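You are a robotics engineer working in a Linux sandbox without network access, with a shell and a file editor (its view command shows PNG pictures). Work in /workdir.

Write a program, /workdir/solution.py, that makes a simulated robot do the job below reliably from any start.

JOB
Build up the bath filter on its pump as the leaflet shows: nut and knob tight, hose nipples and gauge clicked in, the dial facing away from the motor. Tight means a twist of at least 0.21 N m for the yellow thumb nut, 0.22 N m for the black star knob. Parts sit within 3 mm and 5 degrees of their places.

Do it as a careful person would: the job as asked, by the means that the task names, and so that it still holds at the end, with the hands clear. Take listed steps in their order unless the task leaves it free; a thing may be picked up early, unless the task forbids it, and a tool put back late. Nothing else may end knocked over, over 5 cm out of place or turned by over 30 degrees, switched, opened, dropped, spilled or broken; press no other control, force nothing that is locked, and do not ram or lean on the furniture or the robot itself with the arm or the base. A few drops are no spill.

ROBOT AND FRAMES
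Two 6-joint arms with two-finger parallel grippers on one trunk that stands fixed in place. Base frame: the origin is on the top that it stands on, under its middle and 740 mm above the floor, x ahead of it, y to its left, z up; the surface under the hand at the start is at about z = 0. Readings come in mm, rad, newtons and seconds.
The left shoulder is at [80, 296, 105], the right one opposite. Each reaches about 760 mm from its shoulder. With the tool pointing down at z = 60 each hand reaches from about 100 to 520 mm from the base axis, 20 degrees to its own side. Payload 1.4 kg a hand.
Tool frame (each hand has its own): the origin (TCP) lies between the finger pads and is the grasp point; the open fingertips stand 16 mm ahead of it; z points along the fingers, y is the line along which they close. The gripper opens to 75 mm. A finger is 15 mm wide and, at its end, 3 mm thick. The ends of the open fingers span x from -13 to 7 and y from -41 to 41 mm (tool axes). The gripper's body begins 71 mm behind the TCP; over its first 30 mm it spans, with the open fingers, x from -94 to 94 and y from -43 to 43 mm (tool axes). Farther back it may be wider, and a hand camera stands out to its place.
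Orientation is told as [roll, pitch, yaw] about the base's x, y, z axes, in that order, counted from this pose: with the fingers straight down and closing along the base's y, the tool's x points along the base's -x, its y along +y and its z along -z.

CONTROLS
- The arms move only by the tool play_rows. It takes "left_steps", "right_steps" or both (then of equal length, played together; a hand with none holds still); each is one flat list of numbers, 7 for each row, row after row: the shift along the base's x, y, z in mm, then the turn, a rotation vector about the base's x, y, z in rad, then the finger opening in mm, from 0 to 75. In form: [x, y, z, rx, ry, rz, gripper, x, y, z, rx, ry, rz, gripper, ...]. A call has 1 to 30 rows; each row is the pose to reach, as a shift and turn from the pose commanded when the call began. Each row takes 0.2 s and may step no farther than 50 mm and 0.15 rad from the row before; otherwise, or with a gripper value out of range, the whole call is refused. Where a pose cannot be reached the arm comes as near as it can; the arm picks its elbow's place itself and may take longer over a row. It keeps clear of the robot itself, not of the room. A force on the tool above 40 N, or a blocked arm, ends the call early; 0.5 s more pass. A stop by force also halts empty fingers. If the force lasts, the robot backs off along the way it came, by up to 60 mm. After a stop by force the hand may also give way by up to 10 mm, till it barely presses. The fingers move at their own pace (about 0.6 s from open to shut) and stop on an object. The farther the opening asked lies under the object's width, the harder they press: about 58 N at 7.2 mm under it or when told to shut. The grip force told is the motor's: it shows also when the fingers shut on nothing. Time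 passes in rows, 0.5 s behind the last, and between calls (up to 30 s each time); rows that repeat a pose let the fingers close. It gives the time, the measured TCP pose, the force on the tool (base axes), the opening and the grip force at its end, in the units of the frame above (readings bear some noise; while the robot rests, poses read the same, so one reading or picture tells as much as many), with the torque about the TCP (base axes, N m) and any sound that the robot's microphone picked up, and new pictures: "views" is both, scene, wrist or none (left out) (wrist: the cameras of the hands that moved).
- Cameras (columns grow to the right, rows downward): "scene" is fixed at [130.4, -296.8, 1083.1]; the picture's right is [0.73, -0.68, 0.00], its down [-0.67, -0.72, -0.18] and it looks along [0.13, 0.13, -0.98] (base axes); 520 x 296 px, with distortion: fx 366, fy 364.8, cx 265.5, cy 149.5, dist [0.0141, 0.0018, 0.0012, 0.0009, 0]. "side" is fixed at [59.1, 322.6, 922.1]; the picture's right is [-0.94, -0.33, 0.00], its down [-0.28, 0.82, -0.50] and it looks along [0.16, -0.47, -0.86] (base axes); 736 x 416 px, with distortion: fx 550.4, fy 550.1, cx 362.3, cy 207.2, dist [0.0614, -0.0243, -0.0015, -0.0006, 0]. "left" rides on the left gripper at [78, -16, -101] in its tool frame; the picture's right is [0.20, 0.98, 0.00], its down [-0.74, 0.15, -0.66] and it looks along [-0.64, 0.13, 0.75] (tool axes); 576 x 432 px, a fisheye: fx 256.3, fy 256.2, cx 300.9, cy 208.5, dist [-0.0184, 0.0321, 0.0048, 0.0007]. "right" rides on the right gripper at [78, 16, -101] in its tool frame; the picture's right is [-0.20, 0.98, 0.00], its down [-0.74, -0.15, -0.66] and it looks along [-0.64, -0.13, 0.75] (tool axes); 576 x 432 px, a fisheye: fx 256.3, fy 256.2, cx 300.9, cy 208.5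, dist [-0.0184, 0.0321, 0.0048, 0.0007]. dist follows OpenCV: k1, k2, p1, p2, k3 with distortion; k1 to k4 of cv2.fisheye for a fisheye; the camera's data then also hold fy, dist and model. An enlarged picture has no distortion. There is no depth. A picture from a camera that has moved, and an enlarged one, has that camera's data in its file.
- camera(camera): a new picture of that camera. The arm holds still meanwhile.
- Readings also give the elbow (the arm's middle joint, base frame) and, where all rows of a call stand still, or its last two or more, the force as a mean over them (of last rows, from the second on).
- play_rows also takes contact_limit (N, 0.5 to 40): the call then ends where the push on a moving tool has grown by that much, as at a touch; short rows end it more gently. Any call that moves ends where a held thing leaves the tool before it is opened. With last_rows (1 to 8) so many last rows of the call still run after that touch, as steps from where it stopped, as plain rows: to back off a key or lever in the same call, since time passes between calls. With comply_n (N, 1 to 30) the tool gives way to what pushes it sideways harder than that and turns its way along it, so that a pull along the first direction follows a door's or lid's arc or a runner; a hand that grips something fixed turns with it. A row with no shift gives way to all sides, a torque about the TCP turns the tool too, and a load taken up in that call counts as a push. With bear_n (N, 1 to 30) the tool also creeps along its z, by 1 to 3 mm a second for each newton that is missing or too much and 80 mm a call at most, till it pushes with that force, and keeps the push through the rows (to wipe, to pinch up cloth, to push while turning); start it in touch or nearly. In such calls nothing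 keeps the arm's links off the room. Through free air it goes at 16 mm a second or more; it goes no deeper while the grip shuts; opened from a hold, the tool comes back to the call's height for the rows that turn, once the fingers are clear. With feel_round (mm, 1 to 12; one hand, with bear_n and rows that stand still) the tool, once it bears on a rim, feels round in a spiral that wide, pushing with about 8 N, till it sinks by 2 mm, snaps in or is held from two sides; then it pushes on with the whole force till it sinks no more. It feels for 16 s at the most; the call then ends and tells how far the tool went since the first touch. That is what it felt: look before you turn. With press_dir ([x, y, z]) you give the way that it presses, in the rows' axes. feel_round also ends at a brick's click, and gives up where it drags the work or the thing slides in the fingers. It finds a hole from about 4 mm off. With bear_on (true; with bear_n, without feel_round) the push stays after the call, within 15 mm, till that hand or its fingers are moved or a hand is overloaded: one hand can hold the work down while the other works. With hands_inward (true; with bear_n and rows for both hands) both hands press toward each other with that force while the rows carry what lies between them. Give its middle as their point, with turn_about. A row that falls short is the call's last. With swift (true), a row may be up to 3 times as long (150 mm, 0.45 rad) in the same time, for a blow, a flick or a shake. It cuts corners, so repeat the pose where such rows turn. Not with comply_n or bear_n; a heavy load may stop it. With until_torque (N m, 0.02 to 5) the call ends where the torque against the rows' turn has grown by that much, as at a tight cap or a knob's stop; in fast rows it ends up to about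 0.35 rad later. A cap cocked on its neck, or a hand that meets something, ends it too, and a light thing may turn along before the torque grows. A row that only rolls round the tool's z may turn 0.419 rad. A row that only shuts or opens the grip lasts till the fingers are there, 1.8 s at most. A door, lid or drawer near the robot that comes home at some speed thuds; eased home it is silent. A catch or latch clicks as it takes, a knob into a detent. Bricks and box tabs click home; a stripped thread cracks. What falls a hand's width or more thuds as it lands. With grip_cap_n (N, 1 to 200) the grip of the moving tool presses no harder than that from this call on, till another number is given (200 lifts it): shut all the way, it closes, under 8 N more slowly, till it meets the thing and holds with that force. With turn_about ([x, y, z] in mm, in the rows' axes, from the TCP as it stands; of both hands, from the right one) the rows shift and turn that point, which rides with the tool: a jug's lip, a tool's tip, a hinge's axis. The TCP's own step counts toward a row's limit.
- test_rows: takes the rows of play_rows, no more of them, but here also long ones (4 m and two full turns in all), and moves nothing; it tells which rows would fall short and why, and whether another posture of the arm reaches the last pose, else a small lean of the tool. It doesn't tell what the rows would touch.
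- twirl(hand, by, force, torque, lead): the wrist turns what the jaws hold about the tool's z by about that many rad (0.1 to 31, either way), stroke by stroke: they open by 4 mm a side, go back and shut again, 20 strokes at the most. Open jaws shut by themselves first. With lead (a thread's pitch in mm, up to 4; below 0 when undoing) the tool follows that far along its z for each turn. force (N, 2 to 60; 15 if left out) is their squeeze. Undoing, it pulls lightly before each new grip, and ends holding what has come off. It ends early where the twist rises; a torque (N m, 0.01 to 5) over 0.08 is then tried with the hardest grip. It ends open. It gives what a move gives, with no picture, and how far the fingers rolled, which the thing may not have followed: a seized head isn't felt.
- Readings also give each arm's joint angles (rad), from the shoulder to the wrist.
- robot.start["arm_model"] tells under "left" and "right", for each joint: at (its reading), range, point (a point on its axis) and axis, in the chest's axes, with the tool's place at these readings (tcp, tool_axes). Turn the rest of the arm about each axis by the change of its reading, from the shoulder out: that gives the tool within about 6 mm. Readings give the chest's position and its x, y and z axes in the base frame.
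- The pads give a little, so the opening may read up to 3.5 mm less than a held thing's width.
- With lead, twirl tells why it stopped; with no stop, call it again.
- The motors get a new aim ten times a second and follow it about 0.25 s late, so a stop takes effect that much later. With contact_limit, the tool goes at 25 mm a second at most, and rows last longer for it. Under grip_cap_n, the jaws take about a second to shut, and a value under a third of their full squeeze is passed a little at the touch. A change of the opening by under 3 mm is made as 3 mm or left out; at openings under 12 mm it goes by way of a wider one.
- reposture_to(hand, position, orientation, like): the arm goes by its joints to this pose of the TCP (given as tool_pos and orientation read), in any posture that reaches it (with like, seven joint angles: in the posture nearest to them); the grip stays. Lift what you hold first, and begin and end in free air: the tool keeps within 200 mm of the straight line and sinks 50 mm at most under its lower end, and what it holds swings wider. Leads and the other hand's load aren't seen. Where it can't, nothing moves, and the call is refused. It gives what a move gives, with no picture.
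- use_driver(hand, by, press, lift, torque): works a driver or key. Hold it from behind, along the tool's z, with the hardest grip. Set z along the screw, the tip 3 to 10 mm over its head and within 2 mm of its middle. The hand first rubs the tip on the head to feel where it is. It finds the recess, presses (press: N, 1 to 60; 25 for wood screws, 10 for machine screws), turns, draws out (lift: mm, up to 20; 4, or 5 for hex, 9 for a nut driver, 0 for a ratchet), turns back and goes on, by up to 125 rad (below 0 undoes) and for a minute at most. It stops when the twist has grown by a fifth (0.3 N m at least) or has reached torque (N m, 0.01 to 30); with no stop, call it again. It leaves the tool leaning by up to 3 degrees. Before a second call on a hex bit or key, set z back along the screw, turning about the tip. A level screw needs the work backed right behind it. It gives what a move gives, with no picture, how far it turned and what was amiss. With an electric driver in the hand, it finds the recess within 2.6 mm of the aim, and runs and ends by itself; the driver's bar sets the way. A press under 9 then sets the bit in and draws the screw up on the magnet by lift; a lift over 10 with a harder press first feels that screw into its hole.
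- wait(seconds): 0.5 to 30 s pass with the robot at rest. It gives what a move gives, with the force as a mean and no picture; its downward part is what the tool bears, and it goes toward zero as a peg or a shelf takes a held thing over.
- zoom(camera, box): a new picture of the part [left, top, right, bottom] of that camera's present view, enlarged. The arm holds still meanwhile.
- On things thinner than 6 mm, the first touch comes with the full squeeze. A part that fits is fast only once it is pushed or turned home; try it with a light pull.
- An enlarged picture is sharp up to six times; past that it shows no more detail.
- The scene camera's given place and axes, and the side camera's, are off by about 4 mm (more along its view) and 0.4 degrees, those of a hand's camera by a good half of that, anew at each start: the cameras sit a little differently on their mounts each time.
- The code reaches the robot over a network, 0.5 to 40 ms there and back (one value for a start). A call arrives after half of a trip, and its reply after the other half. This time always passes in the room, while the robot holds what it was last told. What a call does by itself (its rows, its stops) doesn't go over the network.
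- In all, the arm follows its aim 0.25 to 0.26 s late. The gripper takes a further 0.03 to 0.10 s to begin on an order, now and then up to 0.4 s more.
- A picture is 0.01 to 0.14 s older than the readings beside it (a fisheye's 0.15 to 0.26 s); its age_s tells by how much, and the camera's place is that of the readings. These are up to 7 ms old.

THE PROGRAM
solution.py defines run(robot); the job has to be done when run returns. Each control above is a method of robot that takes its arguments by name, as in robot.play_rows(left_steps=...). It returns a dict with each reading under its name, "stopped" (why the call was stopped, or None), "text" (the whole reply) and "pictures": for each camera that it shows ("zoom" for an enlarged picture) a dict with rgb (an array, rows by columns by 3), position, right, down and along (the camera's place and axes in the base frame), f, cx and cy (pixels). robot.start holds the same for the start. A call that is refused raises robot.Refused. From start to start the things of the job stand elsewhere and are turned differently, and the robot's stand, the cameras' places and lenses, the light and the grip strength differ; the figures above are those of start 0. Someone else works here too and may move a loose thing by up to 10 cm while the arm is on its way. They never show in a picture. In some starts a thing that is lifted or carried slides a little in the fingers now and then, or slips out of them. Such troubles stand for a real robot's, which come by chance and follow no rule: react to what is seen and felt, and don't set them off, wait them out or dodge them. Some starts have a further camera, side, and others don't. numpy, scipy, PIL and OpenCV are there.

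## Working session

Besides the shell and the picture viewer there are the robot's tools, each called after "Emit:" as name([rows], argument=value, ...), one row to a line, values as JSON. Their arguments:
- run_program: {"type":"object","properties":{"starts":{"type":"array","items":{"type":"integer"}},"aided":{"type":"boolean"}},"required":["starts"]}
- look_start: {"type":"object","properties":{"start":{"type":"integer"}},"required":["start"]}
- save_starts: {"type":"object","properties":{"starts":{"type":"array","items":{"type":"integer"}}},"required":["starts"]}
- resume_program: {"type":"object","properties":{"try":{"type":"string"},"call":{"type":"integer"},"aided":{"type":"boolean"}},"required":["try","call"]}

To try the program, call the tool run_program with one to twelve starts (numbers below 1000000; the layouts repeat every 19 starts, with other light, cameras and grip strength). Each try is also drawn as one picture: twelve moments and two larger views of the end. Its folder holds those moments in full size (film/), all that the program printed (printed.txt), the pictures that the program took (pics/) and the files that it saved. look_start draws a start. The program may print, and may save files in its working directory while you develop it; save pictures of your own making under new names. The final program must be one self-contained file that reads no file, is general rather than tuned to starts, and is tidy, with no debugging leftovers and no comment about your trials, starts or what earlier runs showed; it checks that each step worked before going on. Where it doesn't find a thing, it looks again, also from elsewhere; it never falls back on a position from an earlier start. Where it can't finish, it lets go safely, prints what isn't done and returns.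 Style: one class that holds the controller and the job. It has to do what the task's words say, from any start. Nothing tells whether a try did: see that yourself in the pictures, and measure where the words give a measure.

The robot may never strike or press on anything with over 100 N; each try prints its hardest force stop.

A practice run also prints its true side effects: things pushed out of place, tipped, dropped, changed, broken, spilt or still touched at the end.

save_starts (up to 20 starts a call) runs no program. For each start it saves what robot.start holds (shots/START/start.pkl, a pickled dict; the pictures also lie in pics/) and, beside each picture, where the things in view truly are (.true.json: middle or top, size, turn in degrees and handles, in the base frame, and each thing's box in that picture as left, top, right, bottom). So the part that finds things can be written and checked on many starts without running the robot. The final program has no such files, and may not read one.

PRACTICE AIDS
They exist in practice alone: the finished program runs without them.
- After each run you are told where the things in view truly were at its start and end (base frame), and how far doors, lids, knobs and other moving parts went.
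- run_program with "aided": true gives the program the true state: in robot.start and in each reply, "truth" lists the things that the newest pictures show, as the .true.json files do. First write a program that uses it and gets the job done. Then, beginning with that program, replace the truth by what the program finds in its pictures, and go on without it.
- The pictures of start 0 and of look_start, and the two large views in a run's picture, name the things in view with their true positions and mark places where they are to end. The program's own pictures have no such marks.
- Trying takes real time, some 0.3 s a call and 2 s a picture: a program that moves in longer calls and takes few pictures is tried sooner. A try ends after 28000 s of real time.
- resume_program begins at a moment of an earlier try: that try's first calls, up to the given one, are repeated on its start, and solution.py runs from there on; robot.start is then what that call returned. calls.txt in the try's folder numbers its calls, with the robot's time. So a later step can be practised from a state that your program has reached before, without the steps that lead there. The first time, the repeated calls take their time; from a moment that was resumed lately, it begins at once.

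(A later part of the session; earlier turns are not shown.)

```bash
cd /workdir; cat dev/p3_shapes.py dev/p4_kinds.py
```

```text
# The parts stand upright as they are fitted, with the foot at the origin.

PLUG = piece([(0, 3.7), (1.4, 5.05), (15.4, 5.05)])
SHAPES = {
    "disc": [piece(bevelled(0, 8.05, 23, 0.55), bore=bevelled(0, 8.05, 6.47, -0.85))],
    "nut": [piece(bevelled(0, 13.9, 15.8, 0.55), bore=bevelled(0, 13.9, 6.35, -0.85))],
    "sleeve": [piece([(0, 29.6), (80, 29.6)], bore=[(0, 27), (80, 27)], clear=True)],
    "lid": [piece([(0, 23), (6, 26)]), piece([(5.95, 29.5), (13, 29.5), (14, 28.45)], bore=[(14, 5.05)])],
    "knob": [piece([(0, 8.9), (17.3, 8.9)]), piece([(17.3, 16.93), (27, 16.93), (28.2, 16.05)], lobes=6, depth=1.47)],
    "nipple": [PLUG, piece([(15.4, 9.7), (29.4, 9.7)]), piece([(29.4, 4.6), (34, 4.6)]),
               piece([(34, 6.1), (41, 4.8)]), piece([(41, 6.1), (48, 4.8)]), piece([(48, 6.1), (54, 4.6)])],
    "gauge": [PLUG, piece([(15.4, 7.6), (28, 7.6)]),
              piece([(0, 20), (20, 20)], pose((-10, 0, 46.9), rotation([0, np.pi / 2, 0])))],
}

# The pump's frame has its origin under the rod, x toward the motor and y toward the two rings.

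DECK = 50.0
ROD = [piece([(56, 6), (104, 6)]), piece([(104, 5.9), (119, 5.9)]), piece([(119, 5), (121.5, 5)]),
       piece([(121.5, 3.8), (138, 3.8)]), piece([(138, 3.9), (152.5, 3.9)])]
ROD_TOP = 152.5
PORTS = {"red nipple": (21, 60), "blue nipple": (-21, 60), "gauge": (0, -61.9)}
DECK_CORNERS = [(-42.9, -85.8, DECK), (42.9, -85.8, DECK), (42.9, 82, DECK), (-42.9, 82, DECK)]
DECK_EDGES = np.vstack([ring((*port, DECK), 5.07, 20) for port in PORTS.values()]
                       + [ring((side, 60, DECK + 0.15), 12.8, 40) for side in (-21, 21)]
                       + [line(DECK_CORNERS[k - 1], DECK_CORNERS[k], 30) for k in range(4)])


# The hand, in its tool frame

def finger_corners(side, opening):
    """The tip, the outer near edge, the inner near edge's end and the inner far edge."""
    corners = np.array([(7, -0.1, 16), (7, 2.85, 16), (7, 7.65, -10.9), (7, 19.85, -40), (7, 2.6, -40),
                        (-4.8, -0.1, 16), (-36.1, 1.15, -20)])
    return (corners + (0, opening / 2, 0)) * (1, side, 1)


def finger_edges(opening):
    spans = ((0, 1, 3), (1, 2, 20), (2, 3, 14), (5, 0, 8), (5, 6, 20))
    return np.vstack([line(*finger_corners(side, opening)[[a, b]], count)
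                      for side in (-1, 1) for a, b, count in spans])


def hand_hulls(opening):
    """Convex solids that together hide what the hand hides."""
    hulls = [np.array([(x, y, z) for x in (-94, 8) for y in (-60, 0, 60) for z in (-58, -90)])]
    for side in (-1, 1):
        corners = finger_corners(side, opening)
        base = (np.array([(7, 2, -60), (7, 26, -60), (-94, 2, -56), (-94, 20, -56)]) + (0, opening / 2, 0))
        hulls += [corners[[0, 1, 2, 4, 5, 6]], np.vstack([corners[[2, 3, 4, 6]], base * (1, side, 1)])]
    return hulls


def hand_probes(opening, camera):
    """Balls (x, y, z, radius) that fill the hand. The fingertips may come nearer to things."""
    probes = []
    for z, far, thick, radius in ((16, -4.8, 2.9, -5), (8, -12, 4.3, -5), (0, -19, 5.7, -4.5), (-10, -27, 7.5, -4.5),
                                  (-22, -38, 12, -4), (-36, -55, 18, -3.5), (-52, -92, 23, -2)):
        for x in np.linspace(far, 7, int(2 + (7 - far) / 11)):
            probes += [(x, side * (opening / 2 + y), z, radius) for side in (-1, 1) for y in (0, thick)]
    probes += [(x, y, -79, 7) for x in np.linspace(-86, 0, 9) for y in np.linspace(-36, 36, 7)]
    probes += [(-44, 0, -115, 32), (-44, 0, -170, 38), (*(camera + (7, 0, -8)), 18)]
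    probes += [(*point, 9) for point in np.linspace((-10, 0, -123), camera + (0, 0, -12), 7)]
    return np.array(probes, float)


def link_probes(points):
    """Balls that fill the upper arm, the forearm and the wrist, from the joints' points."""
    spans = ((1, 2, 6, 48), (2, 3, 6, 45), (3, 4, 2, 42))
    return np.vstack([np.c_[np.linspace(points[a], points[b], count + 1)[1:], np.full(count, radius)]
                      for a, b, count, radius in spans])


def shape_probes(kind):
    points = np.vstack(hull_points(SHAPES[kind]))
    return np.c_[points, np.full(len(points), -6.0)]


# Solids that the arms keep clear of: boxes whose upright edges may be rounded

def block(frame, low, high, rounding=0.0):
    low, high = np.array(low, float), np.array(high, float)
    return invert(frame @ pose((low + high) / 2)), (high - low) / 2, rounding


def post(frame, radius, low, high):
    return block(frame, (-radius, -radius, low), (radius, radius, high), radius)


def shape_solids(kind, frame, margin=0.0):
    pieces = SHAPES[kind][:2] + [piece([(29, 6), (54, 6)])] if kind == "nipple" else SHAPES[kind]
    return [post(frame @ part.frame, part.profile[:, 1].max() + part.depth + margin,
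                 part.profile[0, 0] - margin, part.profile[-1, 0] + margin) for part in pieces]


def solid_corners(solid):
    frame, half, rounding = solid
    rim = ring(UP * 0, rounding, 16)[:, :3]
    return carry(invert(frame), np.vstack([(rim + np.sign(rim + 1e-9 * ring(UP * 0, 1, 16)[:, :3]) * (half - rounding))
                                           * (1, 1, 0) + UP * side * half for side in (-1, 1)]))


def packed(solids):
    return tuple(np.array(column) for column in zip(*solids))


def gaps(solids, probes):
    """The least gap between the balls and each of the packed solids."""
    frames, halves, roundings = solids
    local = np.abs(frames[:, :3, :3] @ probes[:, :3].T + frames[:, :3, 3:]) - halves[..., None]
    x, y, z = local[:, 0] + roundings[:, None], local[:, 1] + roundings[:, None], local[:, 2]
    side = np.hypot(np.maximum(x, 0), np.maximum(y, 0)) + np.minimum(np.maximum(x, y), 0) - roundings[:, None]
    gap = np.hypot(np.maximum(side, 0), np.maximum(z, 0)) + np.minimum(np.maximum(side, z), 0)
    return (gap - probes[:, 3]).min(1)


def pump_solids(pump):
    motor = pump @ pose((0, 0, 30), rotation([0, np.pi / 2, 0]))
    return [block(pump, (-43, -86, -9), (43, 82, DECK)), post(motor, 29.5, 43, 120),
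            block(pump, (-12, -104, -9), (12, 100, 8)), post(pump, 26, 0, 56),
            post(pump, 6, 0, 121), post(pump, 4, 0, ROD_TOP)]


BENCH = [(-480, -600, 0), (400, -600, 0), (400, 640, 0), (-480, 640, 0)]


def bench_solids(pump):
    """The bench, the walls behind and beside it and what stands at the next work place."""
    return [block(np.eye(4), (-2000, -2000, -500), (2000, 2000, 0)),
            block(pump, (400, -2000, -500), (900, 2000, 2000)), block(pump, (-2000, 638, -500), (2000, 900, 2000)),
            block(pump, (-90, -385, -9), (80, -325, 26)), block(pump, (-90, -900, -9), (95, -465, 45)),
            block(pump, (160, -1000, -9), (400, -500, 275))]


def stand_solids(feet):
    solids = [post(np.eye(4), 54, -9, 110), post(np.eye(4), 30, 0, 260)]
    for foot in feet.values():
        solids += [block(pose(foot), (-37, -102, -9), (37, 102, 10)), post(pose(foot), 55, 0, 150)]
    return solids


def leaflet_solids(frame):
    """Its frame stands on the middle of the sheet's lower edge, with x pointing behind the sheet."""
    return [block(frame @ pose(axes=rotation([0, LEAFLET_LEAN, 0])), (-2, -213, -20), (40, 213, 310)),
            block(frame, (150, -213, -9), (195, 213, 268))]


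LEAFLET_LEAN = 29 * DEG


# By kind of part. Height is counted as it lies on the bench, and so is where the fingertips hold it.

FITTINGS = ("nipple", "gauge")
MIDDLE = {"disc": 4, "nut": 7, "sleeve": 40, "lid": 7, "knob": 20, "nipple": 27, "gauge": 33.4}
SIZE = {"disc": 26, "nut": 19, "sleeve": 52, "lid": 33, "knob": 25, "nipple": 29, "gauge": 38}
HEIGHT = {"disc": 8, "nut": 14, "sleeve": 80, "lid": 14, "knob": 29, "nipple": 19.4, "gauge": 20}
HOLD = {"disc": 1.2, "nut": 3, "sleeve": 45, "lid": 5.5, "knob": 14, "nipple": 1.8, "gauge": 2.5}
HIGH_HOLD = {"disc": 2.5, "nut": 7, "sleeve": 62, "lid": 7, "knob": 20}
BREADTH = {"disc": 46, "nut": 31, "sleeve": 59, "lid": 59, "knob": 34}
SQUEEZE = {"disc": 25, "nut": 25, "sleeve": 20, "lid": 25, "knob": 25, "nipple": 40, "gauge": 40}
SUPPORT = dict.fromkeys(SIZE, 0.25)
PITCH = {"nut": 1.55, "knob": 1.25}
# How far over its seat a part is let go, or comes to rest before it is screwed or pushed home
LOOSE = {"disc": 1.5, "nut": 9.7, "sleeve": 0.5, "lid": 1.5, "knob": 7.6, "nipple": 6, "gauge": 6}
OPEN = 75.0
TURNS = np.arange(0, 360, 10) * DEG
FINE_TURNS = np.arange(0, 360, 4) * DEG


def resting(kind, x, y, yaw=0.0):
    """The pose of a part on the bench. A fitting lies with its plug toward the heading `yaw`."""
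    if kind in FITTINGS:
        lying = pose(axes=rotation(UP * np.pi) @ rotation([0, np.pi / 2, 0])) @ pose(-UP * MIDDLE[kind])
        return flat_pose(x, y, HEIGHT[kind] / 2, yaw) @ lying
    return flat_pose(x, y, 0, yaw)


def middle(part):
    return carry(part.pose, UP * MIDDLE[part.kind])


def apart(part, other):
    return np.linalg.norm((middle(part) - middle(other))[:2])


def levelled(part):
    """The pose of a part on the bench without the tilt that a fit leaves, and a round one unturned."""
    frame = resting(part.kind, 0, 0, bearing(-part.pose[:3, 2]) if part.kind in FITTINGS else 0)
    return shifted(frame, middle(part) - carry(frame, UP * MIDDLE[part.kind]))


def holding(frame, grip, turn, rise=0.0):
    """The tool's pose that holds a part over a place, turned about the vertical."""
    return shifted(swung(frame @ invert(grip), frame[:3, 3], UP * turn), UP * rise)


def entry(step):
    """How far over its seat a part is just clear of the rod or of its port."""
    return (DECK if step.kind in FITTINGS else ROD_TOP) + 4 - step.seat[2]


def hover(kind):
    """How far over its grasp the hand stops to look at a part."""
    return HEIGHT[kind] - HOLD[kind] + 25


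def pinch(point, tips, yaw, lean):
    """The tool's pose that grips across a vertical line through the point, with the fingertips at a height."""
    axes = tool_axes(yaw, lean)
    lowest = max(7 * np.sin(lean), -4.8 * np.sin(lean)) + 16 * np.cos(lean)
    return pose(np.r_[(point - axes @ (1 + 4 * lean, 0, 16))[:2], tips + lowest], axes)


def grasp(kind, lean, width, at=0.0, turn=0, tilt=0, tips=None, spare=12):
    """A way to hold a part that rests on the bench: `grip` is the part's pose in the tool's frame.

    The fingers close on the part's axis `at` that far from its foot. Angles are in degrees.
    """
    frame, gape = resting(kind, 0, 0), min(width + spare, OPEN)
    point, roll = carry(frame, UP * at), heading(turn * DEG) * tilt * DEG
    tool = swung(pinch(point, tips or HOLD[kind], turn * DEG, lean * DEG), point, roll)
    lowest = min(carry(tool, finger_corners(side, gape))[:, 2].min() for side in (-1, 1))
    tool = shifted(tool, rotation(roll) @ UP * max(1.2 - lowest, 0) / np.cos(tilt * DEG))
    return SimpleNamespace(grip=invert(tool) @ frame, at=at, width=width, gape=gape, lean=lean)


# Grasps in which a part can be fitted, plain ones to carry it across the bench, and some for tight or far places

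FITTING_LEANS = {"disc": (15, 23, 31), "nut": (15, 23, 31), "sleeve": (30, 38), "lid": (18, 26, 34),
                 "knob": (20, 28, 36)}
TO_FIT = {kind: [grasp(kind, lean, BREADTH[kind]) for lean in leans] for kind, leans in FITTING_LEANS.items()}
TO_FIT["nipple"] = [grasp("nipple", lean, 11, 41) for lean in (32, 40)]
TO_FIT["gauge"] = [grasp("gauge", lean, 40, 46.9) for lean in (30, 38)]

PLAIN_LEANS = (-15, 0, 15, 30, 38, 45)
TO_CARRY = {kind: [grasp(kind, lean, width) for lean in PLAIN_LEANS] for kind, width in BREADTH.items()}
TO_CARRY["nipple"] = [grasp("nipple", lean, 19, 22.4, turn) for lean in PLAIN_LEANS for turn in (0, 180)]
TO_CARRY["gauge"] = [grasp("gauge", lean, 40, 46.9, turn) for lean in PLAIN_LEANS
                     for turn in (0, -22, 22, 180, 158, 202)]

ALL_LEANS = (-30, -20, -10, 0, 10, 20, 30, 38, 45)
TO_FREE = {kind: [grasp(kind, lean, width, tips=HIGH_HOLD[kind], spare=7) for lean in ALL_LEANS]
           for kind, width in BREADTH.items()}
TO_FREE["nipple"] = [grasp("nipple", lean, width, at, turn, tilt, spare=8)
                     for width, at, turn, low, high in ((19, 22.4, 0, -30, 45), (19, 22.4, 180, -30, 45),
                                                        (11, 44, 0, 10, 45), (11, 44, 180, -30, 20),
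                                                        (10, 6, 0, -30, 10), (10, 6, 180, 30, 45))
                     for lean in ALL_LEANS if low <= lean <= high
                     for tilt in ((0, -12, 12) if width > 15 else (0, -15, 15, -28, 28))]
TO_FREE["gauge"] = ([grasp("gauge", lean, 40, 46.9, turn + more, tilt, tips, 8)
                     for lean, tilt, tips in [(lean, 0, 10) for lean in ALL_LEANS + (50,)] + [(54, -14, 3), (54, 14, 3)]
                     for turn in (0, 180) for more in (0, -18, 18, -35, 35, -50, 50)]
                    + [grasp("gauge", lean, 10, 9, turn, tilt, spare=9) for turn, low, high in ((0, -30, 30), (180, 10, 45))
                       for lean in ALL_LEANS if low <= lean <= high for tilt in (0, -20, 20)])

# To screw, turn or push a part that stands in its place: its width, where the fingertips hold it, and the leans

TO_TURN = {"nut": (31, 3, (15, 23, 31)), "knob": (34, 14, (15, 22, 30)), "nipple": (11, 40, (10, 0, 20, 30)),
           "gauge": (20, 53, (10, 0, -10, 20))}


def leaflet_step(name, kind, tint, *seat):
    return SimpleNamespace(name=name, kind=kind, tint=tint, seat=np.array(seat, float))


# The leaflet's steps, each with the place of the part's foot in the pump's frame

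STEPS = [leaflet_step("first blue grid", "disc", "blue", 0, 0, 56),
         leaflet_step("white disc", "disc", "light", 0, 0, 64),
         leaflet_step("second blue grid", "disc", "blue", 0, 0, 72),
         leaflet_step("carbon disc", "disc", "dark", 0, 0, 80),
         leaflet_step("third blue grid", "disc", "blue", 0, 0, 88),
         leaflet_step("steel plate", "disc", "light", 0, 0, 96),
         leaflet_step("thumb nut", "nut", "yellow", 0, 0, 104),
         leaflet_step("sleeve", "sleeve", "clear", 0, 0, DECK),
         leaflet_step("lid", "lid", "light", 0, 0, 124),
         leaflet_step("star knob", "knob", "dark", 0, 0, 138),
         leaflet_step("gauge", "gauge", "dark", *PORTS["gauge"], DECK - 15.4),
         leaflet_step("blue nipple", "nipple", "blue", *PORTS["blue nipple"], DECK - 15.4),
         leaflet_step("red nipple", "nipple", "red", *PORTS["red nipple"], DECK - 15.4)]
```

```bash
cd /workdir; cat dev/p5_builder.py
```

```text
CLEAR = 5.5
RESTING = (-0.9, 2.1, 1.2, 0.0, 0.0)
LOOK_NOISE = np.diag([0.7, 0.7, 0.7, 0.0025, 0.0025, 0.0025]) ** 2


class Builder:
    """Controls the two arms and does the job."""

    def __init__(self, robot):
        self.robot = robot
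        self.state = {key: value for key, value in robot.start.items() if key != "pictures"}
        self.lens = {name: {key: value for key, value in picture.items() if key != "rgb"} | {
            "size": picture["rgb"].shape[1::-1]} for name, picture in robot.start["pictures"].items()}
        self.foot = {hand: np.r_[robot.start["arm_model"][hand]["point"][0][:2], 0.0] for hand in HANDS}
        self.mount = {hand: invert(self.reading(hand)) @ camera_pose(self.lens[hand]) for hand in HANDS}
        self.opening = dict.fromkeys(HANDS, OPEN)
        self.load = dict.fromkeys(HANDS)
        # Unknowns of each arm (nine of its joints, six of its camera), then the pump's place and turn.
        arm = [0.022] * 6 + [0.0012, 0.002, 0.008] + [2.2] * 3 + [0.005] * 3
        self.errors = np.zeros(33)
        self.doubt = np.diag(np.square(arm + arm + [8, 8, 0.03]))
        self.pump = None
        self.leaflet = None
        self.scene_error = np.eye(4)
        self.parts = []
        self.refuted = []
        self.steps = list(STEPS)
        self.calibrated = set()
        self.clicked = False

    # Where the arms truly are

    def reading(self, hand):
        axes = Rotation.from_euler("xyz", self.state[hand + "_orientation"]).as_matrix()
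        return pose(self.state[hand + "_tool_pos"], axes @ np.diag([-1.0, 1.0, -1.0]))

    @staticmethod
    def unknowns(hand):
        return 15 * HANDS.index(hand) + np.arange(15)

    def joint_error(self, hand, joints):
        return joint_errors(self.foot[hand], joints) @ self.errors[self.unknowns(hand)[:9]]

    def joints(self, hand):
        read = inverse(self.foot[hand], self.reading(hand))
        return read + self.joint_error(hand, read)

    def tool(self, hand):
        return forward(self.foot[hand], self.joints(hand))[0]

    def as_read(self, hand, tool):
        joints = inverse(self.foot[hand], tool)
        if joints is None:
            raise RuntimeError("a pose is out of reach")
        read = joints - self.joint_error(hand, joints)
        return forward(self.foot[hand], joints - self.joint_error(hand, read))[0]

    def eye(self, hand):
        """The hand's camera in its tool frame."""
        return nudged(self.mount[hand], self.errors[self.unknowns(hand)[9:]])

    def camera(self, hand):
        return self.tool(hand) @ self.eye(hand)

    def width(self, hand):
        return self.state[hand + "_grip_width"]

    # Moving

    def call(self, control, **arguments):
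        reply = getattr(self.robot, control)(**arguments)
        self.state.update({key: value for key, value in reply.items() if key != "pictures"})
        self.clicked |= any(sound in (reply.get("heard") or "") for sound in ("snap", "click"))
        return reply

    def play(self, hand, poses, opening=None, pace=45.0, spin=0.14, still=0, **options):
        """Goes through the poses in straight lines. Gives why it was stopped, or None."""
        if opening is not None:
            self.opening[hand] = float(np.clip(opening, 0, OPEN))
        start, rows = self.reading(hand), []
        targets = [self.as_read(hand, tool) for tool in poses]
        while targets:
            last = rows[-1] if rows else np.zeros(6)
            step = step_between(start, targets[0]) - last
            count = int(np.ceil(max(np.linalg.norm(step[:3]) / pace, np.linalg.norm(step[3:]) / spin, 0.5)))
            rows.append(last + step / count)
            if count == 1:
                targets.pop(0)
            if not targets:
                rows += rows[-1:] * min(still, 30 - len(rows))
            if not targets or len(rows) == 30 or np.linalg.norm(rows[-1][3:]) > 2.4:
                steps = np.c_[rows, np.full(len(rows), self.opening[hand])].ravel().tolist()
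                stopped = self.call("play_rows", **{hand + "_steps": steps}, **options)["stopped"]
                if stopped:
                    return stopped
                start, rows = nudged(start, rows[-1]), []
        return None

    def settle(self, hand, tool, within_mm=0.6, tries=3, **options):
        """Goes straight to a pose and takes out what the soft joints leave."""
        for _ in range(tries):
            stopped = self.play(hand, [tool], still=2, **options)
            miss = step_between(self.tool(hand), tool)
            if stopped or np.linalg.norm(miss[:3]) + 40 * np.linalg.norm(miss[3:]) < within_mm:
                break
        return stopped

    def grip(self, hand, opening, **options):
        rows = 2 + int(abs(opening - self.width(hand)) / 25) + 4 * (opening < self.width(hand))
        return self.play(hand, [self.tool(hand)], opening, still=rows, **options)

    # Keeping clear

    def solids(self, hand, but=None, folded=False):
        """All that this hand has to keep clear of, with the other arm as it is or folded."""
        solids = stand_solids(self.foot)
        if self.pump is not None:
            solids += bench_solids(self.pump) + pump_solids(self.pump)
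        if self.leaflet is not None:
            solids += leaflet_solids(self.leaflet)
        for part in self.parts:
            if part is not but and not any(part is load for load in self.load.values()):
                solids += shape_solids(part.kind, part.pose, 0 if part.fitted else 3)
        other = HANDS[hand == "left"]
        tool, points, _ = forward(self.foot[other], np.r_[0, RESTING] if folded else self.joints(other))
        balls = np.vstack([link_probes(points), np.c_[carry(tool, [(-10, 0, -15), (-44, 0, -90), (60, 0, -110)]),
                                                     [55, 75, 45]]])
        return packed(solids + [post(pose(ball[:3]), ball[3], -ball[3], ball[3]) for ball in balls])

    def probes(self, hand, opening, kind=None, grip=None):
        probes = hand_probes(opening, self.mount[hand][:3, 3])
        if kind is None:
            return probes
        load = shape_probes(kind)
        return np.vstack([probes, np.c_[carry(grip, load[:, :3]), load[:, 3]]])

    def clearances(self, hand, joints, probes, solids):
        """The gaps between the arm and each solid, and last between its hand and its own upper arm."""
        tool, points, _ = forward(self.foot[hand], joints)
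        balls = np.c_[carry(tool, probes[:, :3]), probes[:, 3]]
        links = link_probes(points)
        own = np.linalg.norm(balls[:, None, :3] - links[:4, :3], axis=2) - balls[:, 3:] - links[:4, 3]
        return np.r_[gaps(solids, np.vstack([balls, links[3:]])), own.min()]

    def crowding(self, hand, tools, probes, solids):
        """How near a run of poses comes to things; infinite where it touches one."""
        cost = 0.0
        for tool in tools:
            clear = self.clearances(hand, inverse(self.foot[hand], tool), probes, solids)
            if clear.min() < CLEAR:
                return np.inf
            cost = max(cost, (np.maximum(22 - clear, 0) ** 2).sum() / 100)
        return cost

    def strain(self, hand, tool):
        """What speaks against the posture for a pose; infinite where it is out of reach."""
        joints = inverse(self.foot[hand], tool)
        room = -1 if joints is None else joint_room(joints - self.errors[self.unknowns(hand)[:6]])
        if room < 0.05:
            return np.inf
        return ((max(0.3 - room, 0) / 0.12) ** 2 + (max(joints[2] - 2.55, 0) / 0.3) ** 2
                + (max(0.9 - joints[2], 0) / 0.15) ** 2 + 0.4 * joints[5] ** 2)

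    def easiest(self, hand, runs, probes, solids, extra=0.0):
        """The cost and the number of the easiest of several runs of poses."""
        strains = np.array([max(self.strain(hand, tool) for tool in run) for run in runs]) + extra
        best = (np.inf, 0)
        for k in np.argsort(strains):
            if strains[k] < best[0]:
                best = min(best, (strains[k] + self.crowding(hand, runs[k], probes, solids), k))
        return best

    def lifts(self, hand, joints):
        """Raised postures near the given one."""
        tool = forward(self.foot[hand], joints)[0]
        away = tool[:3, 3] - self.foot[hand]
        yaw, reach = bearing(tool[:3, 1]) - np.pi / 2, np.hypot(*away[:2])
        lean = np.arctan2(tool[:3, 2] @ heading(yaw), -tool[2, 2])
        poses = [shifted(tool, UP * rise) for rise in (40, 90, 150)]
        poses += [pose(tool[:3, 3] + UP * rise, tool_axes(yaw, lean + more))
                  for rise, more in ((90, 0.35), (170, 0.6))]
        poses += [pose(self.foot[hand] + heading(bearing(away)) * np.clip(reach, 250, far) + UP * height,
                       tool_axes(bearing(away), tilt * DEG))
                  for far, height, tilt in ((400, 215, 30), (270, 215, 30), (400, 290, 50), (280, 330, 55))]
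        postures = [inverse(self.foot[hand], each) for each in poses]
        return [each for each in postures if joint_room(each) > 0.08]

    def route(self, hand, goal, probes, solids, margin):
        """Joint angles along a way to the goal that keeps the margin, or None."""
        start = self.joints(hand)
        nodes = [start, goal] + self.lifts(hand, start) + self.lifts(hand, goal)
        places = np.array([forward(self.foot[hand], node)[0][:3, 3] for node in nodes])
        ends = [self.clearances(hand, node, probes, solids) for node in nodes[:2]]
        lengths = 1.5 + np.maximum(np.abs(np.array(nodes)[:, None] - nodes).max(2) / 0.12,
                                   np.linalg.norm(places[:, None] - places, axis=2) / 40)
        known = {}

        def passable(a, b):
            for joints in np.linspace(nodes[a], nodes[b], int(2.5 * lengths[a, b])):
                from_ends = np.linalg.norm(forward(self.foot[hand], joints)[0][:3, 3] - places[:2], axis=1)
                wanted = np.minimum(margin, np.minimum(*(end - 2 + margin * way / 120
                                                         for end, way in zip(ends, from_ends))))
                if (self.clearances(hand, joints, probes, solids) < wanted).any():
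                    return False
            return True

        while True:
            total, before = dijkstra(lengths, indices=0, return_predecessors=True)
            if not np.isfinite(total[1]):
                return None
            way = [1]
            while way[0]:
                way.insert(0, before[way[0]])
            for a, b in zip(way, way[1:]):
                if not known.setdefault((a, b), (a, b) in known or passable(a, b)):
                    lengths[a, b] = lengths[b, a] = np.inf
                    break
            else:
                return np.vstack([np.linspace(nodes[a], nodes[b], int(lengths[a, b]) + 1)[1:]
                                  for a, b in zip(way, way[1:])])

    def travel(self, hand, tool, opening=None):
        """Takes the hand to a pose in free air, round what is in the way."""
        load = self.load[hand]
        widest = max(self.width(hand), opening or 0)
        probes = self.probes(hand, widest, *((load.kind, load.grip) if load else ()))
        goal = inverse(self.foot[hand], tool)
        if goal is None:
            raise RuntimeError("a pose is out of reach")
        ways = (self.route(hand, goal, probes, self.solids(hand), margin) for margin in (24, 15, 8))
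        way = next((way for way in ways if way is not None), None)
        if way is None:
            raise RuntimeError(f"there is no clear way for the {hand} arm")
        stopped = self.play(hand, [forward(self.foot[hand], joints)[0] for joints in way], opening, still=2)
        miss = step_between(self.tool(hand), tool)
        if stopped or np.linalg.norm(miss[:3]) > 25 or np.linalg.norm(miss[3:]) > 0.15:
            raise RuntimeError(f"the {hand} arm was held up: {stopped or 'it fell short'}")
        if np.linalg.norm(miss[:3]) > 3:
            self.settle(hand, tool, 2)

    def holds(self, hand):
        return abs(self.width(hand) - self.load[hand].width) < 5

    # Looking

    def look(self, hand, centre, radius):
        """An enlarged picture of a ball of space, with what the hand hides marked."""
        lens, camera = self.lens[hand], self.camera(hand)
        pixel = project(lens, camera, centre)[0]
        half = max(lens["f"] * np.arctan2(radius, np.linalg.norm(centre - camera[:3, 3])), 40)
        half = min(half, lens["size"][1] / 2)
        pixel = np.clip(pixel, half, np.array(lens["size"]) - half)
        picture = self.call("zoom", camera=hand, box=np.r_[pixel - half, pixel + half].tolist())["pictures"]["zoom"]
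        view = make_view(picture, self.camera(hand) @ invert(self.reading(hand) @ self.mount[hand])
                         @ camera_pose(picture))
        view.hand, view.tool, view.eye = hand, self.tool(hand), self.camera(hand)
        return view

    def hide(self, view, but=None):
        """Marks what the hand, its load and the nearer parts hide of the thing `but`."""
        view.hidden[:] = 0
        cover(view, [carry(view.tool, hull) for hull in hand_hulls(self.width(view.hand))])
        for part in self.parts:
            frame = view.tool @ part.grip if part is self.load[view.hand] else part.pose
            if part is not but and part.kind != "sleeve":
                if but is None and (part.fitted or part is self.load[view.hand]) or (
                        but is not None and frame[2, 3] > (but.pose[2, 3] + 5)):
                    cover(view, [carry(frame, hull) for hull in hull_points(SHAPES[part.kind])])

    def slopes(self, hand, point):
        """How a thing at this point seems to move with each unknown of the arm that looks at it."""
        joints = self.joints(hand)
        slopes = np.zeros((6, len(self.errors)))
        slopes[:, self.unknowns(hand)] = -np.c_[
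            jacobian(self.foot[hand], joints, point) @ joint_errors(self.foot[hand], joints),
            lever(point - self.camera(hand)[:3, 3]) @ both(self.tool(hand)[:3, :3])]
        return slopes

    def learn(self, slopes, spread, found):
        """Takes a fit into the unknowns (a Kalman update)."""
        gain = self.doubt @ slopes.T @ np.linalg.inv(spread)
        self.errors += gain @ found.step
        self.doubt -= gain @ (spread - found.spread) @ gain.T
        if self.pump is not None:
            change = nudged(self.pump, np.r_[self.errors[30:32], 0, 0, 0, self.errors[32]]) @ invert(self.pump)
            self.pump, self.scene_error, self.errors[30:] = change @ self.pump, change @ self.scene_error, 0
            self.leaflet = None if self.leaflet is None else change @ self.leaflet
            for part in self.parts:
                part.pose = change @ part.pose

    def see_fingers(self, hand):
        """Finds how the camera sits on the hand, from the open fingers."""
        for _ in range(2):
            view = self.look(hand, carry(self.tool(hand), (0, 0, -5)), 62)
            view.camera = invert(view.tool) @ view.camera
            slopes = np.zeros((6, len(self.errors)))
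            slopes[:, self.unknowns(hand)[9:]] = -lever(-self.eye(hand)[:3, 3])
            spread = slopes @ self.doubt @ slopes.T + np.diag([0.3] * 3 + [0.004] * 3) ** 2
            found = fit(view, lambda eye: finger_edges(self.width(hand)), np.eye(4), spread, search=7)
            if found.support > 0.45 and found.surprise < 5:
                self.learn(slopes, spread, found)
                return True
        return False

    def pump_edges(self, eye):
        edges = DECK_EDGES
        rays = edges[:, None, :3] + unit(eye - edges[:, :3])[:, None] * np.arange(3, 200, 3.0)[:, None]
        tower = [piece([(DECK, 7.5), (ROD_TOP + 2, 7.5)])]
        if any(part.fitted and part.kind == "sleeve" for part in self.parts):
            tower = [piece([(DECK, 31), (134, 31)])]
        return edges[~inside(tower, rays).any(1)]

    def see_pump(self, hand):
        """The pump's pose as this hand sees it from where it is, or None."""
        view = self.look(hand, carry(self.pump, (0, 0, DECK)), 115)
        self.hide(view)
        slopes = self.slopes(hand, self.pump[:3, 3])
        slopes[[0, 1, 5], [30, 31, 32]] = 1
        spread = slopes @ self.doubt @ slopes.T + LOOK_NOISE
        doubt = np.sqrt(np.trace(spread[:3, :3]))
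        found = fit(view, self.pump_edges, self.pump, spread, search=4 + 2 * doubt, reach=min(2 + doubt / 3, 6))
        if found.support < 0.5 or found.count < 50 or found.surprise > 9:
            return None
        self.learn(slopes, spread, found)
        return self.camera(hand) @ invert(view.eye) @ found.pose

    def see_loose(self, hand, part, doubt):
        """Finds a part on the bench near where it is thought to be."""
        kind = part.kind
        centre = middle(part)
        slopes = self.slopes(hand, part.pose[:3, 3])
        spread = slopes @ self.doubt @ slopes.T + LOOK_NOISE
        search = 2 * doubt + 2 * np.sqrt(np.trace(spread[:3, :3]))
        view = self.look(hand, centre, SIZE[kind] + search)
        self.hide(view, part)
        turning = lever(part.pose[:3, 3] - centre)[:, 5]
        spread += np.diag([doubt, doubt, 0, 0, 0, 0]) ** 2 * 4 + np.outer(turning, turning) * 0.15 ** 2
        if kind in FITTINGS:
            rolling = np.r_[0, 0, 0, part.pose[:3, 2]] * (0.02 if kind == "gauge" else 0.001)
            spread += np.outer(rolling, rolling)
        turns = {"knob": (0, 15, 30, 45), "nipple": (0, -12, 12), "gauge": (0, -12, 12)}.get(kind, (0,))
        fits = [fit(view, lambda eye: outline(SHAPES[kind], eye), swung(part.pose, centre, UP * turn * DEG),
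                    spread, search) for turn in (turns if doubt > 3 else turns[:1])]
        found = max(fits, key=lambda each: each.support)
        if found.support < SUPPORT[kind] or found.surprise > 6:
            return False
        self.learn(slopes, spread, found)
        part.pose = self.camera(hand) @ invert(view.eye) @ found.pose
        return True

    def see_load(self, hand):
        """Finds how the part sits in the fingers: about as it was taken, unless it has plainly slid."""
        part = self.load[hand]
        part.pose = self.tool(hand) @ part.grip
        view = self.look(hand, middle(part), SIZE[part.kind] + 10)
        self.hide(view, part)
        view.camera = invert(view.tool) @ view.camera
        pads = lever(part.taken[:3, 3] - (2, 0, 10))
        still, slid = (fit(view, lambda eye: outline(SHAPES[part.kind], eye), part.taken,
                           pads @ np.diag([slide, 0.4, slide, 0.006, pivot, 0.006]) ** 2 @ pads.T, search=search)
                       for slide, pivot, search in ((0.7, 0.015, 2.5), (4.0, 0.15, 12)))
        found = slid if slid.support > still.support + 0.1 else still
        if found.support < SUPPORT[part.kind] or found.surprise > 6:
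            return False
        part.grip = found.pose
        if found is slid:
            part.taken = found.pose
        return True

    def see_seat(self, hand, step):
        """The place of a step's part as this hand sees it from where it is."""
        pump = self.see_pump(hand)
        return (self.pump if pump is None else pump) @ pose(step.seat)

    def see_standing(self, hand, part, seat, rises):
        """How far over its seat a part that was let go stands, or None where it isn't seen there."""
        facing = bearing(part.pose[:3, 0])
        part.pose = flat_pose(*seat[:3, 3] + UP * rises[0], facing)
        view = self.look(hand, middle(part), SIZE[part.kind] + 14)
        self.hide(view, part)
        turns = {"knob": (0, 20, 40), "gauge": (0, -10, 10)}.get(part.kind, (0,))
        spread = np.diag([0.7, 0.7, 1.5, 0.012, 0.012, 0.15 if len(turns) > 1 else 0.001]) ** 2
        guesses = [flat_pose(*seat[:3, 3] + UP * rise, facing + turn * DEG) for rise in rises for turn in turns]
        found = max((fit(view, lambda eye: outline(SHAPES[part.kind], eye), guess, spread, search=2)
                     for guess in guesses), key=lambda each: each.support)
        if found.support < SUPPORT[part.kind]:
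            return None
        part.pose = found.pose
        return found.pose[2, 3] - seat[2, 3]
```

```bash
cd /workdir; cat dev/p4b_find.py dev/p6_plan.py
```

```text
# Finding things in a view straight down

def colour_maps(view):
    """How well each pixel has each of the parts' colours, judged against the bench's own colour."""
    near = project(view.lens, view.camera, [(x, y, 0) for x in range(60, 480, 12) for y in range(-480, 400, 12)])
    near = near[within(view.hidden, near) & (sample(view.hidden, near) == 0)]
    seen = sample(view.tones, near)
    view.bench = np.median(seen[seen[:, 1] >= np.percentile(seen[:, 1], 40)], 0)
    light, warm, green = np.moveaxis(view.tones - view.bench, -1, 0).astype(np.float32)

    def over(value, soft):
        return np.clip(0.5 + value / soft, 0, 1)

    grey = over(-warm - 0.12, 0.12) * over(warm + 0.62, 0.15)
    return {"red": over(-green - 0.17, 0.15), "yellow": over(green - 0.1, 0.1), "blue": over(-warm - 0.68, 0.3),
            "light": grey * over(light + 0.12, 0.2), "dark": grey * over(0.1 - light, 0.2), "clear": 1 + 0 * light}


def edge_maps(view):
    """The doubled direction of the edge at each pixel, as two maps that fade where there is none."""
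    dy, dx = np.gradient(view.tones, axis=(0, 1))
    xx, xy, yy = (dx * dx).sum(2), (dx * dy).sum(2), (dy * dy).sum(2)
    weight = (view.hidden == 0) / (xx + yy + 0.02 ** 2)
    return np.float32((xx - yy) * weight), np.float32(2 * xy * weight)


def gathered(view, image, points, weights):
    """At each pixel, the weighted mean of an image over points that are laid round it."""
    eye = view.camera[:3, 3]
    offsets = points[:, :2] * (1, -1) * view.lens["f"] / (eye[2] - points[:, 2:3])
    half = int(np.abs(offsets).max()) + 3
    kernel = np.zeros((2 * half + 1,) * 2, np.float32)
    np.add.at(kernel, tuple(np.round(offsets[:, ::-1] + half).astype(int).T), weights / len(points))
    return cv2.filter2D(np.float32(image), -1, kernel, borderType=cv2.BORDER_CONSTANT)


def edge_score(view, maps, edges):
    doubled = -2 * np.arctan2(edges[:, 4], edges[:, 3]) + np.pi
    return gathered(view, maps[0], edges, np.cos(doubled)) + gathered(view, maps[1], edges, np.sin(doubled))


def find_pump(view):
    """The pump's pose from its two rings and its deck's edges, or None."""
    colours = colour_maps(view)
    decal = np.vstack([ring(UP * DECK, radius, 24) for radius in (8, 11, 2.5, 16)])
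    scores = (gathered(view, colours[name], decal, np.repeat([2, 2, -1, -3], 24)) for name in ("red", "blue"))
    reds, blues = ([unproject(view, pixel, DECK) for pixel in peaks(score, 0.35, 8)] for score in scores)
    guesses = [flat_pose(*(red + blue)[:2] / 2, 0, bearing(red - blue)) @ pose((0, -60, 0))
               for red in reds for blue in blues if abs(np.linalg.norm(red - blue) - 42) < 6]
    fits = [fit(view, lambda eye: DECK_EDGES, guess, np.diag([4, 4, 0.1, 1e-3, 1e-3, 0.07]) ** 2, reach=7)
            for guess in guesses]
    best = max(fits, key=lambda each: each.support, default=None)
    return flat_pose(*best.pose[:2, 3], 0, bearing(best.pose[:3, 0])) if best and best.support > 0.45 else None


def find_leaflet(view, pump):
    """The leaflet's pose from the lower edge of its sheet, which stands behind the pump, or None."""
    paper = np.clip((view.tones[..., 0] - view.bench[0] - 0.25) / 0.15, -1, 1) * (view.hidden == 0)
    bands = ((line((4, -208, 0), (4, 208, 0), 100), 1), (line((-5, -208, 0), (-5, 208, 0), 100), -1),
             (line((4, 214, 0), (4, 270, 0), 25), -1), (line((4, -214, 0), (4, -270, 0), 25), -1))
    points, weights = np.vstack([band for band, _ in bands]), np.hstack([[sign] * len(band) for band, sign in bands])
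    window = np.zeros_like(view.hidden)
    corners = carry(pump, [(110, -250, 0), (290, -250, 0), (290, 250, 0), (110, 250, 0)])
    cv2.fillConvexPoly(window, project(view.lens, view.camera, corners).astype(np.int32), 1)
    best, frame = 0.3, None
    for yaw in bearing(pump[:3, 0]) + np.arange(-20, 20.1, 1.25) * DEG:
        score = gathered(view, paper, carry(flat_pose(0, 0, 0, yaw), points[:, :3]), weights) * window
        if score.max() > best:
            best = score.max()
            frame = flat_pose(*unproject(view, np.unravel_index(score.argmax(), score.shape)[::-1], 0), yaw)
    return frame


def lying_pose(view, colour, kind, place):
    """How well and in which pose a fitting's outline (a gauge's stem) fits the colour round a place."""
    along = np.arange(2, 53, 2.5)
    wall = np.interp(along, (15, 16, 29, 30), (5, 9.7, 9.7, 5.4))
    rows = [(0 * along, side * (wall + more), along, weight + 0 * along)
            for side in (-1, 1) for more, weight in ((-2.5, 2), (2.5, -2))]
    marks = np.vstack([np.transpose(row) for row in rows] + [[(0, y, z, -4) for y in (-3, 0, 3) for z in (-3, 57)]])
    span = np.arange(-6, 7.0)
    if kind == "gauge":
        marks, span = np.array([(0, y, z, 1) for y in (-3, 3) for z in range(3, 24, 2)], float), np.zeros(1)
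    shifts = np.stack(np.meshgrid(span, span), -1).reshape(-1, 2)
    frames = [resting(kind, *(place + heading(yaw) * (ANCHOR[kind] - MIDDLE[kind]))[:2], yaw)
              for yaw in np.arange(0, 360, 5) * DEG]
    scores = np.array([sample(colour, shifts[:, None] + project(view.lens, view.camera, carry(frame, marks[:, :3])))
                       @ marks[:, 3] / len(marks) for frame in frames])
    turn, shift = np.unravel_index(ndimage.gaussian_filter1d(scores, 1.5, 0, mode="wrap").argmax(), scores.shape)
    return scores[turn, shift], shifted(frames[turn], np.r_[shifts[shift] * (1, -1), 0] * PLAN_STEP)


def sleeve_pose(view, pixel):
    """How well and where the sleeve fits a ring that is either its top or its foot."""
    spread = np.diag([4, 4, 0.1, 1e-3, 1e-3, 1e-3]) ** 2
    found = max((fit(view, lambda eye: outline(SHAPES["sleeve"], eye), resting("sleeve", *unproject(view, pixel, height)[:2]),
                     spread) for height in (0, HEIGHT["sleeve"])), key=lambda each: each.support)
    return found.support, found.pose


def find_parts(view, barred):
    """Things on the bench that look like parts, the likeliest first; none with its middle on a barred pixel."""
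    colours, maps, found = colour_maps(view), edge_maps(view), []
    for kind, (rims, radii, tints) in FACES.items():
        top = HEIGHT[kind] * (0.6 if kind == "nipple" else 1)
        face = np.vstack([ring(UP * top, radius, 16)[:, :3] for radius in radii])
        edges = [ring(UP * top, radius, int(4 * radius)) for radius in rims]
        shape = edge_score(view, maps, np.vstack(edges)) if edges else 1.0
        for tint in tints:
            scores = shape * gathered(view, colours[tint], face, 1) * (barred == 0)
            for pixel in peaks(scores + 1e-3 * cv2.blur(scores, (9, 9)), 0.3, 8, 8):
                place, score = unproject(view, pixel, top) * (1, 1, 0), scores[pixel[1], pixel[0]]
                frame = pose(place)
                if kind in FITTINGS:
                    match, frame = lying_pose(view, colours["yellow" if kind == "gauge" else tint], kind, place)
                    score *= 1.2 * match
                elif kind == "sleeve":
                    match, frame = sleeve_pose(view, pixel)
                    score = (score + match) / 2
                tone = np.median(sample(view.tones, project(view.lens, view.camera, face + place)), 0) - view.bench
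                found.append(SimpleNamespace(kind=kind, tint=tint, pose=frame, pixel=pixel, tone=tone, score=score,
                                             fitted=False))
    kept = []
    for each in sorted(found, key=lambda each: -each.score):
        if all(np.linalg.norm(each.pixel - other.pixel) > 16 and apart(each, other) > 20 for other in kept):
            kept.append(each)
    return kept


# Seen from above: the radii of a part's round edges, those at which its colour shows, and its colours

FACES = {"disc": ((22.8, 6.8), (11, 18), ("blue", "light", "dark")), "nut": ((15.6, 6.6), (9, 13), ("yellow",)),
         "lid": ((29, 5), (12, 23), ("light",)), "knob": ((17,), (3, 11), ("dark",)),
         "sleeve": ((26.3, 30.3), (10,), ("clear",)), "nipple": ((), (3, 7), ("red", "blue")),
         "gauge": ((20,), (3, 13), ("dark",))}
ANCHOR = {"nipple": 22.4, "gauge": 46.9}

    # Planning

    def plan_hold(self, hand, frame, way, rises, solids, turns=TURNS, extra=0.0):
        """The cost and the turn about the vertical at which a part is easiest to hold over a place."""
        runs = [[holding(frame, way.grip, turn, rise) for rise in rises] for turn in turns]
        cost, best = self.easiest(hand, runs, self.probes(hand, way.gape), solids, extra)
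        return cost, turns[best]

    def plan_pick(self, hand, kind, frame, way, solids):
        return self.plan_hold(hand, frame, way, (0, hover(kind)), solids, (0.0,) if kind in FITTINGS else TURNS)

    def plan_fit(self, hand, step, way, solids):
        lowest = max(76 - step.seat[2], 0) if step.kind == "disc" else 0
        turns = FINE_TURNS if step.kind in FITTINGS else TURNS
        return self.plan_hold(hand, self.pump @ pose(step.seat), way, (lowest, entry(step) + 14), solids, turns,
                              np.abs(turns - np.pi) * (step.kind == "gauge"))

    def spots(self, part, centre):
        """Free places on the bench for a part, those near a point first."""
        places = np.array([(x, y, 0) for x in range(40, 620, 30) for y in range(-690, 691, 30)], float)
        solids = packed(stand_solids(self.foot) + bench_solids(self.pump)[1:] + pump_solids(self.pump)
                        + ([] if self.leaflet is None else leaflet_solids(self.leaflet))
                        + [solid for other in self.loose() if other is not part
                           for solid in shape_solids(other.kind, other.pose)])
        room = np.array([gaps(solids, np.r_[place + 8 * UP, SIZE[part.kind]][None]).min() for place in places])
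        on_bench = (np.abs(carry(invert(self.pump), places)[:, :2]) < (400, 540)).all(1)
        merit = np.linalg.norm(places - centre, axis=1) - 3 * np.minimum(room, 45)
        return [places[k] for k in np.argsort(merit) if room[k] > 15 and on_bench[k]]

    def takes(self, part, frame, options):
        """The plans to take a part at a place, the cheapest first, from options of (cost, hand, grasp)."""
        solids, plans = {hand: self.solids(hand, part, folded=True) for hand in HANDS}, []
        for cost, hand, way in options:
            more, turn = self.plan_pick(hand, part.kind, frame, way, solids[hand])
            if more < np.inf:
                plans.append(SimpleNamespace(cost=cost + more, part=part, hand=hand, way=way, turn=turn, spot=None))
        return sorted(plans, key=lambda each: each.cost)

    def ferries(self, part, ways, onward, headings):
        """Plans to lay a part down at a place from which one of the `onward` options can take it."""
        picks = self.takes(part, levelled(part), [(3.0, hand, way) for hand in HANDS for way in ways])[:8]
        solids, plans = {hand: self.solids(hand, part, folded=True) for hand in HANDS}, []
        foot = self.foot[min(onward, key=lambda each: each[0])[1]]
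        reach = 520 if picks and picks[0].way.lean > 45 else 370
        for count, place in enumerate(self.spots(part, foot + reach * unit((middle(part) - foot) * (1, 1, 0)))[:50]):
            if not picks or count >= 6 and len(plans) >= 4:
                break
            for turn in headings if part.kind in FITTINGS else (0,):
                spot = resting(part.kind, *place[:2], bearing(place - foot) + turn * DEG)
                for then in self.takes(part, spot, onward)[:1]:
                    for pick in picks:
                        cost = self.plan_pick(pick.hand, part.kind, spot, pick.way, solids[pick.hand])[0]
                        if cost < np.inf:
                            plans.append(SimpleNamespace(**vars(pick) | {"cost": pick.cost + cost + then.cost,
                                                                         "spot": spot}))
        return plans

    def plan(self, step, parts):
        """Which part to take, and how; with a `spot` where it first has to be laid down anew."""
        kind = step.kind
        fits = [(self.plan_fit(hand, step, way, self.solids(hand, folded=True))[0], hand, way)
                for hand in HANDS for way in TO_FIT[kind]]
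        fits = [each for each in fits if each[0] < np.inf]
        if not fits:
            raise RuntimeError(f"no arm can get to the place of the {step.name}")
        least, fitter, _ = min(fits, key=lambda each: each[0])
        plans = [plan for part in parts for plan in self.takes(part, levelled(part), fits)]
        relay = [(least + 20, fitter, way) for way in TO_CARRY[kind][::2]]
        for enough, ways, onward, headings in ((10, TO_CARRY[kind], fits, (0, -35, 35, -70, 70)),
                                               (22, TO_FREE[kind], fits, (0, -35, 35, -70, 70)),
                                               (99, TO_CARRY[kind] + TO_FREE[kind], relay, range(0, 360, 30))):
            if not any(plan.cost < least + enough for plan in plans):
                plans += [plan for part in parts for plan in self.ferries(part, ways, onward, headings)]
        if not plans:
            raise RuntimeError(f"no hand can take the {step.name} where it lies")
        return min(plans, key=lambda each: each.cost)

    def plan_turn(self, step, part, wanted):
        """How to take hold of a part that stands in its place, and how much of a wanted turn that allows."""
        width, tips, leans = TO_TURN[step.kind]
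        seat, count = carry(self.pump, step.seat), round(abs(wanted) / (5 * DEG))
        yaws = bearing(part.pose[:3, 0]) + np.copysign(5 * DEG, wanted) * np.arange(72)
        plans = []
        for hand in HANDS:
            probes, solids = self.probes(hand, width + 10), self.solids(hand, part, folded=True)
            for rank, lean in enumerate(leans):
                costs = np.array([self.easiest(hand, [[pinch(seat, seat[2] + tips + rise, yaw, lean * DEG)
                                                       for rise in (0, 12)]], probes, solids)[0] for yaw in yaws])
                for start in (18, 54) if step.kind == "gauge" else range(72):
                    along = np.maximum.accumulate(np.roll(costs, -start)[:count + 1])
                    along += np.arange(count, -1, -1) * (1.0 if step.kind == "gauge" else 0.4)
                    plans.append(SimpleNamespace(cost=along.min() + 0.5 * rank + 2 * (hand not in self.calibrated),
                                                 hand=hand, yaw=yaws[start], lean=lean * DEG,
                                                 turn=wanted * along.argmin() / max(count, 1) if count else wanted))
        best = min(plans, key=lambda each: each.cost)
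        if best.cost == np.inf:
            raise RuntimeError(f"no hand can get at the {step.name} in its place")
        return best
```

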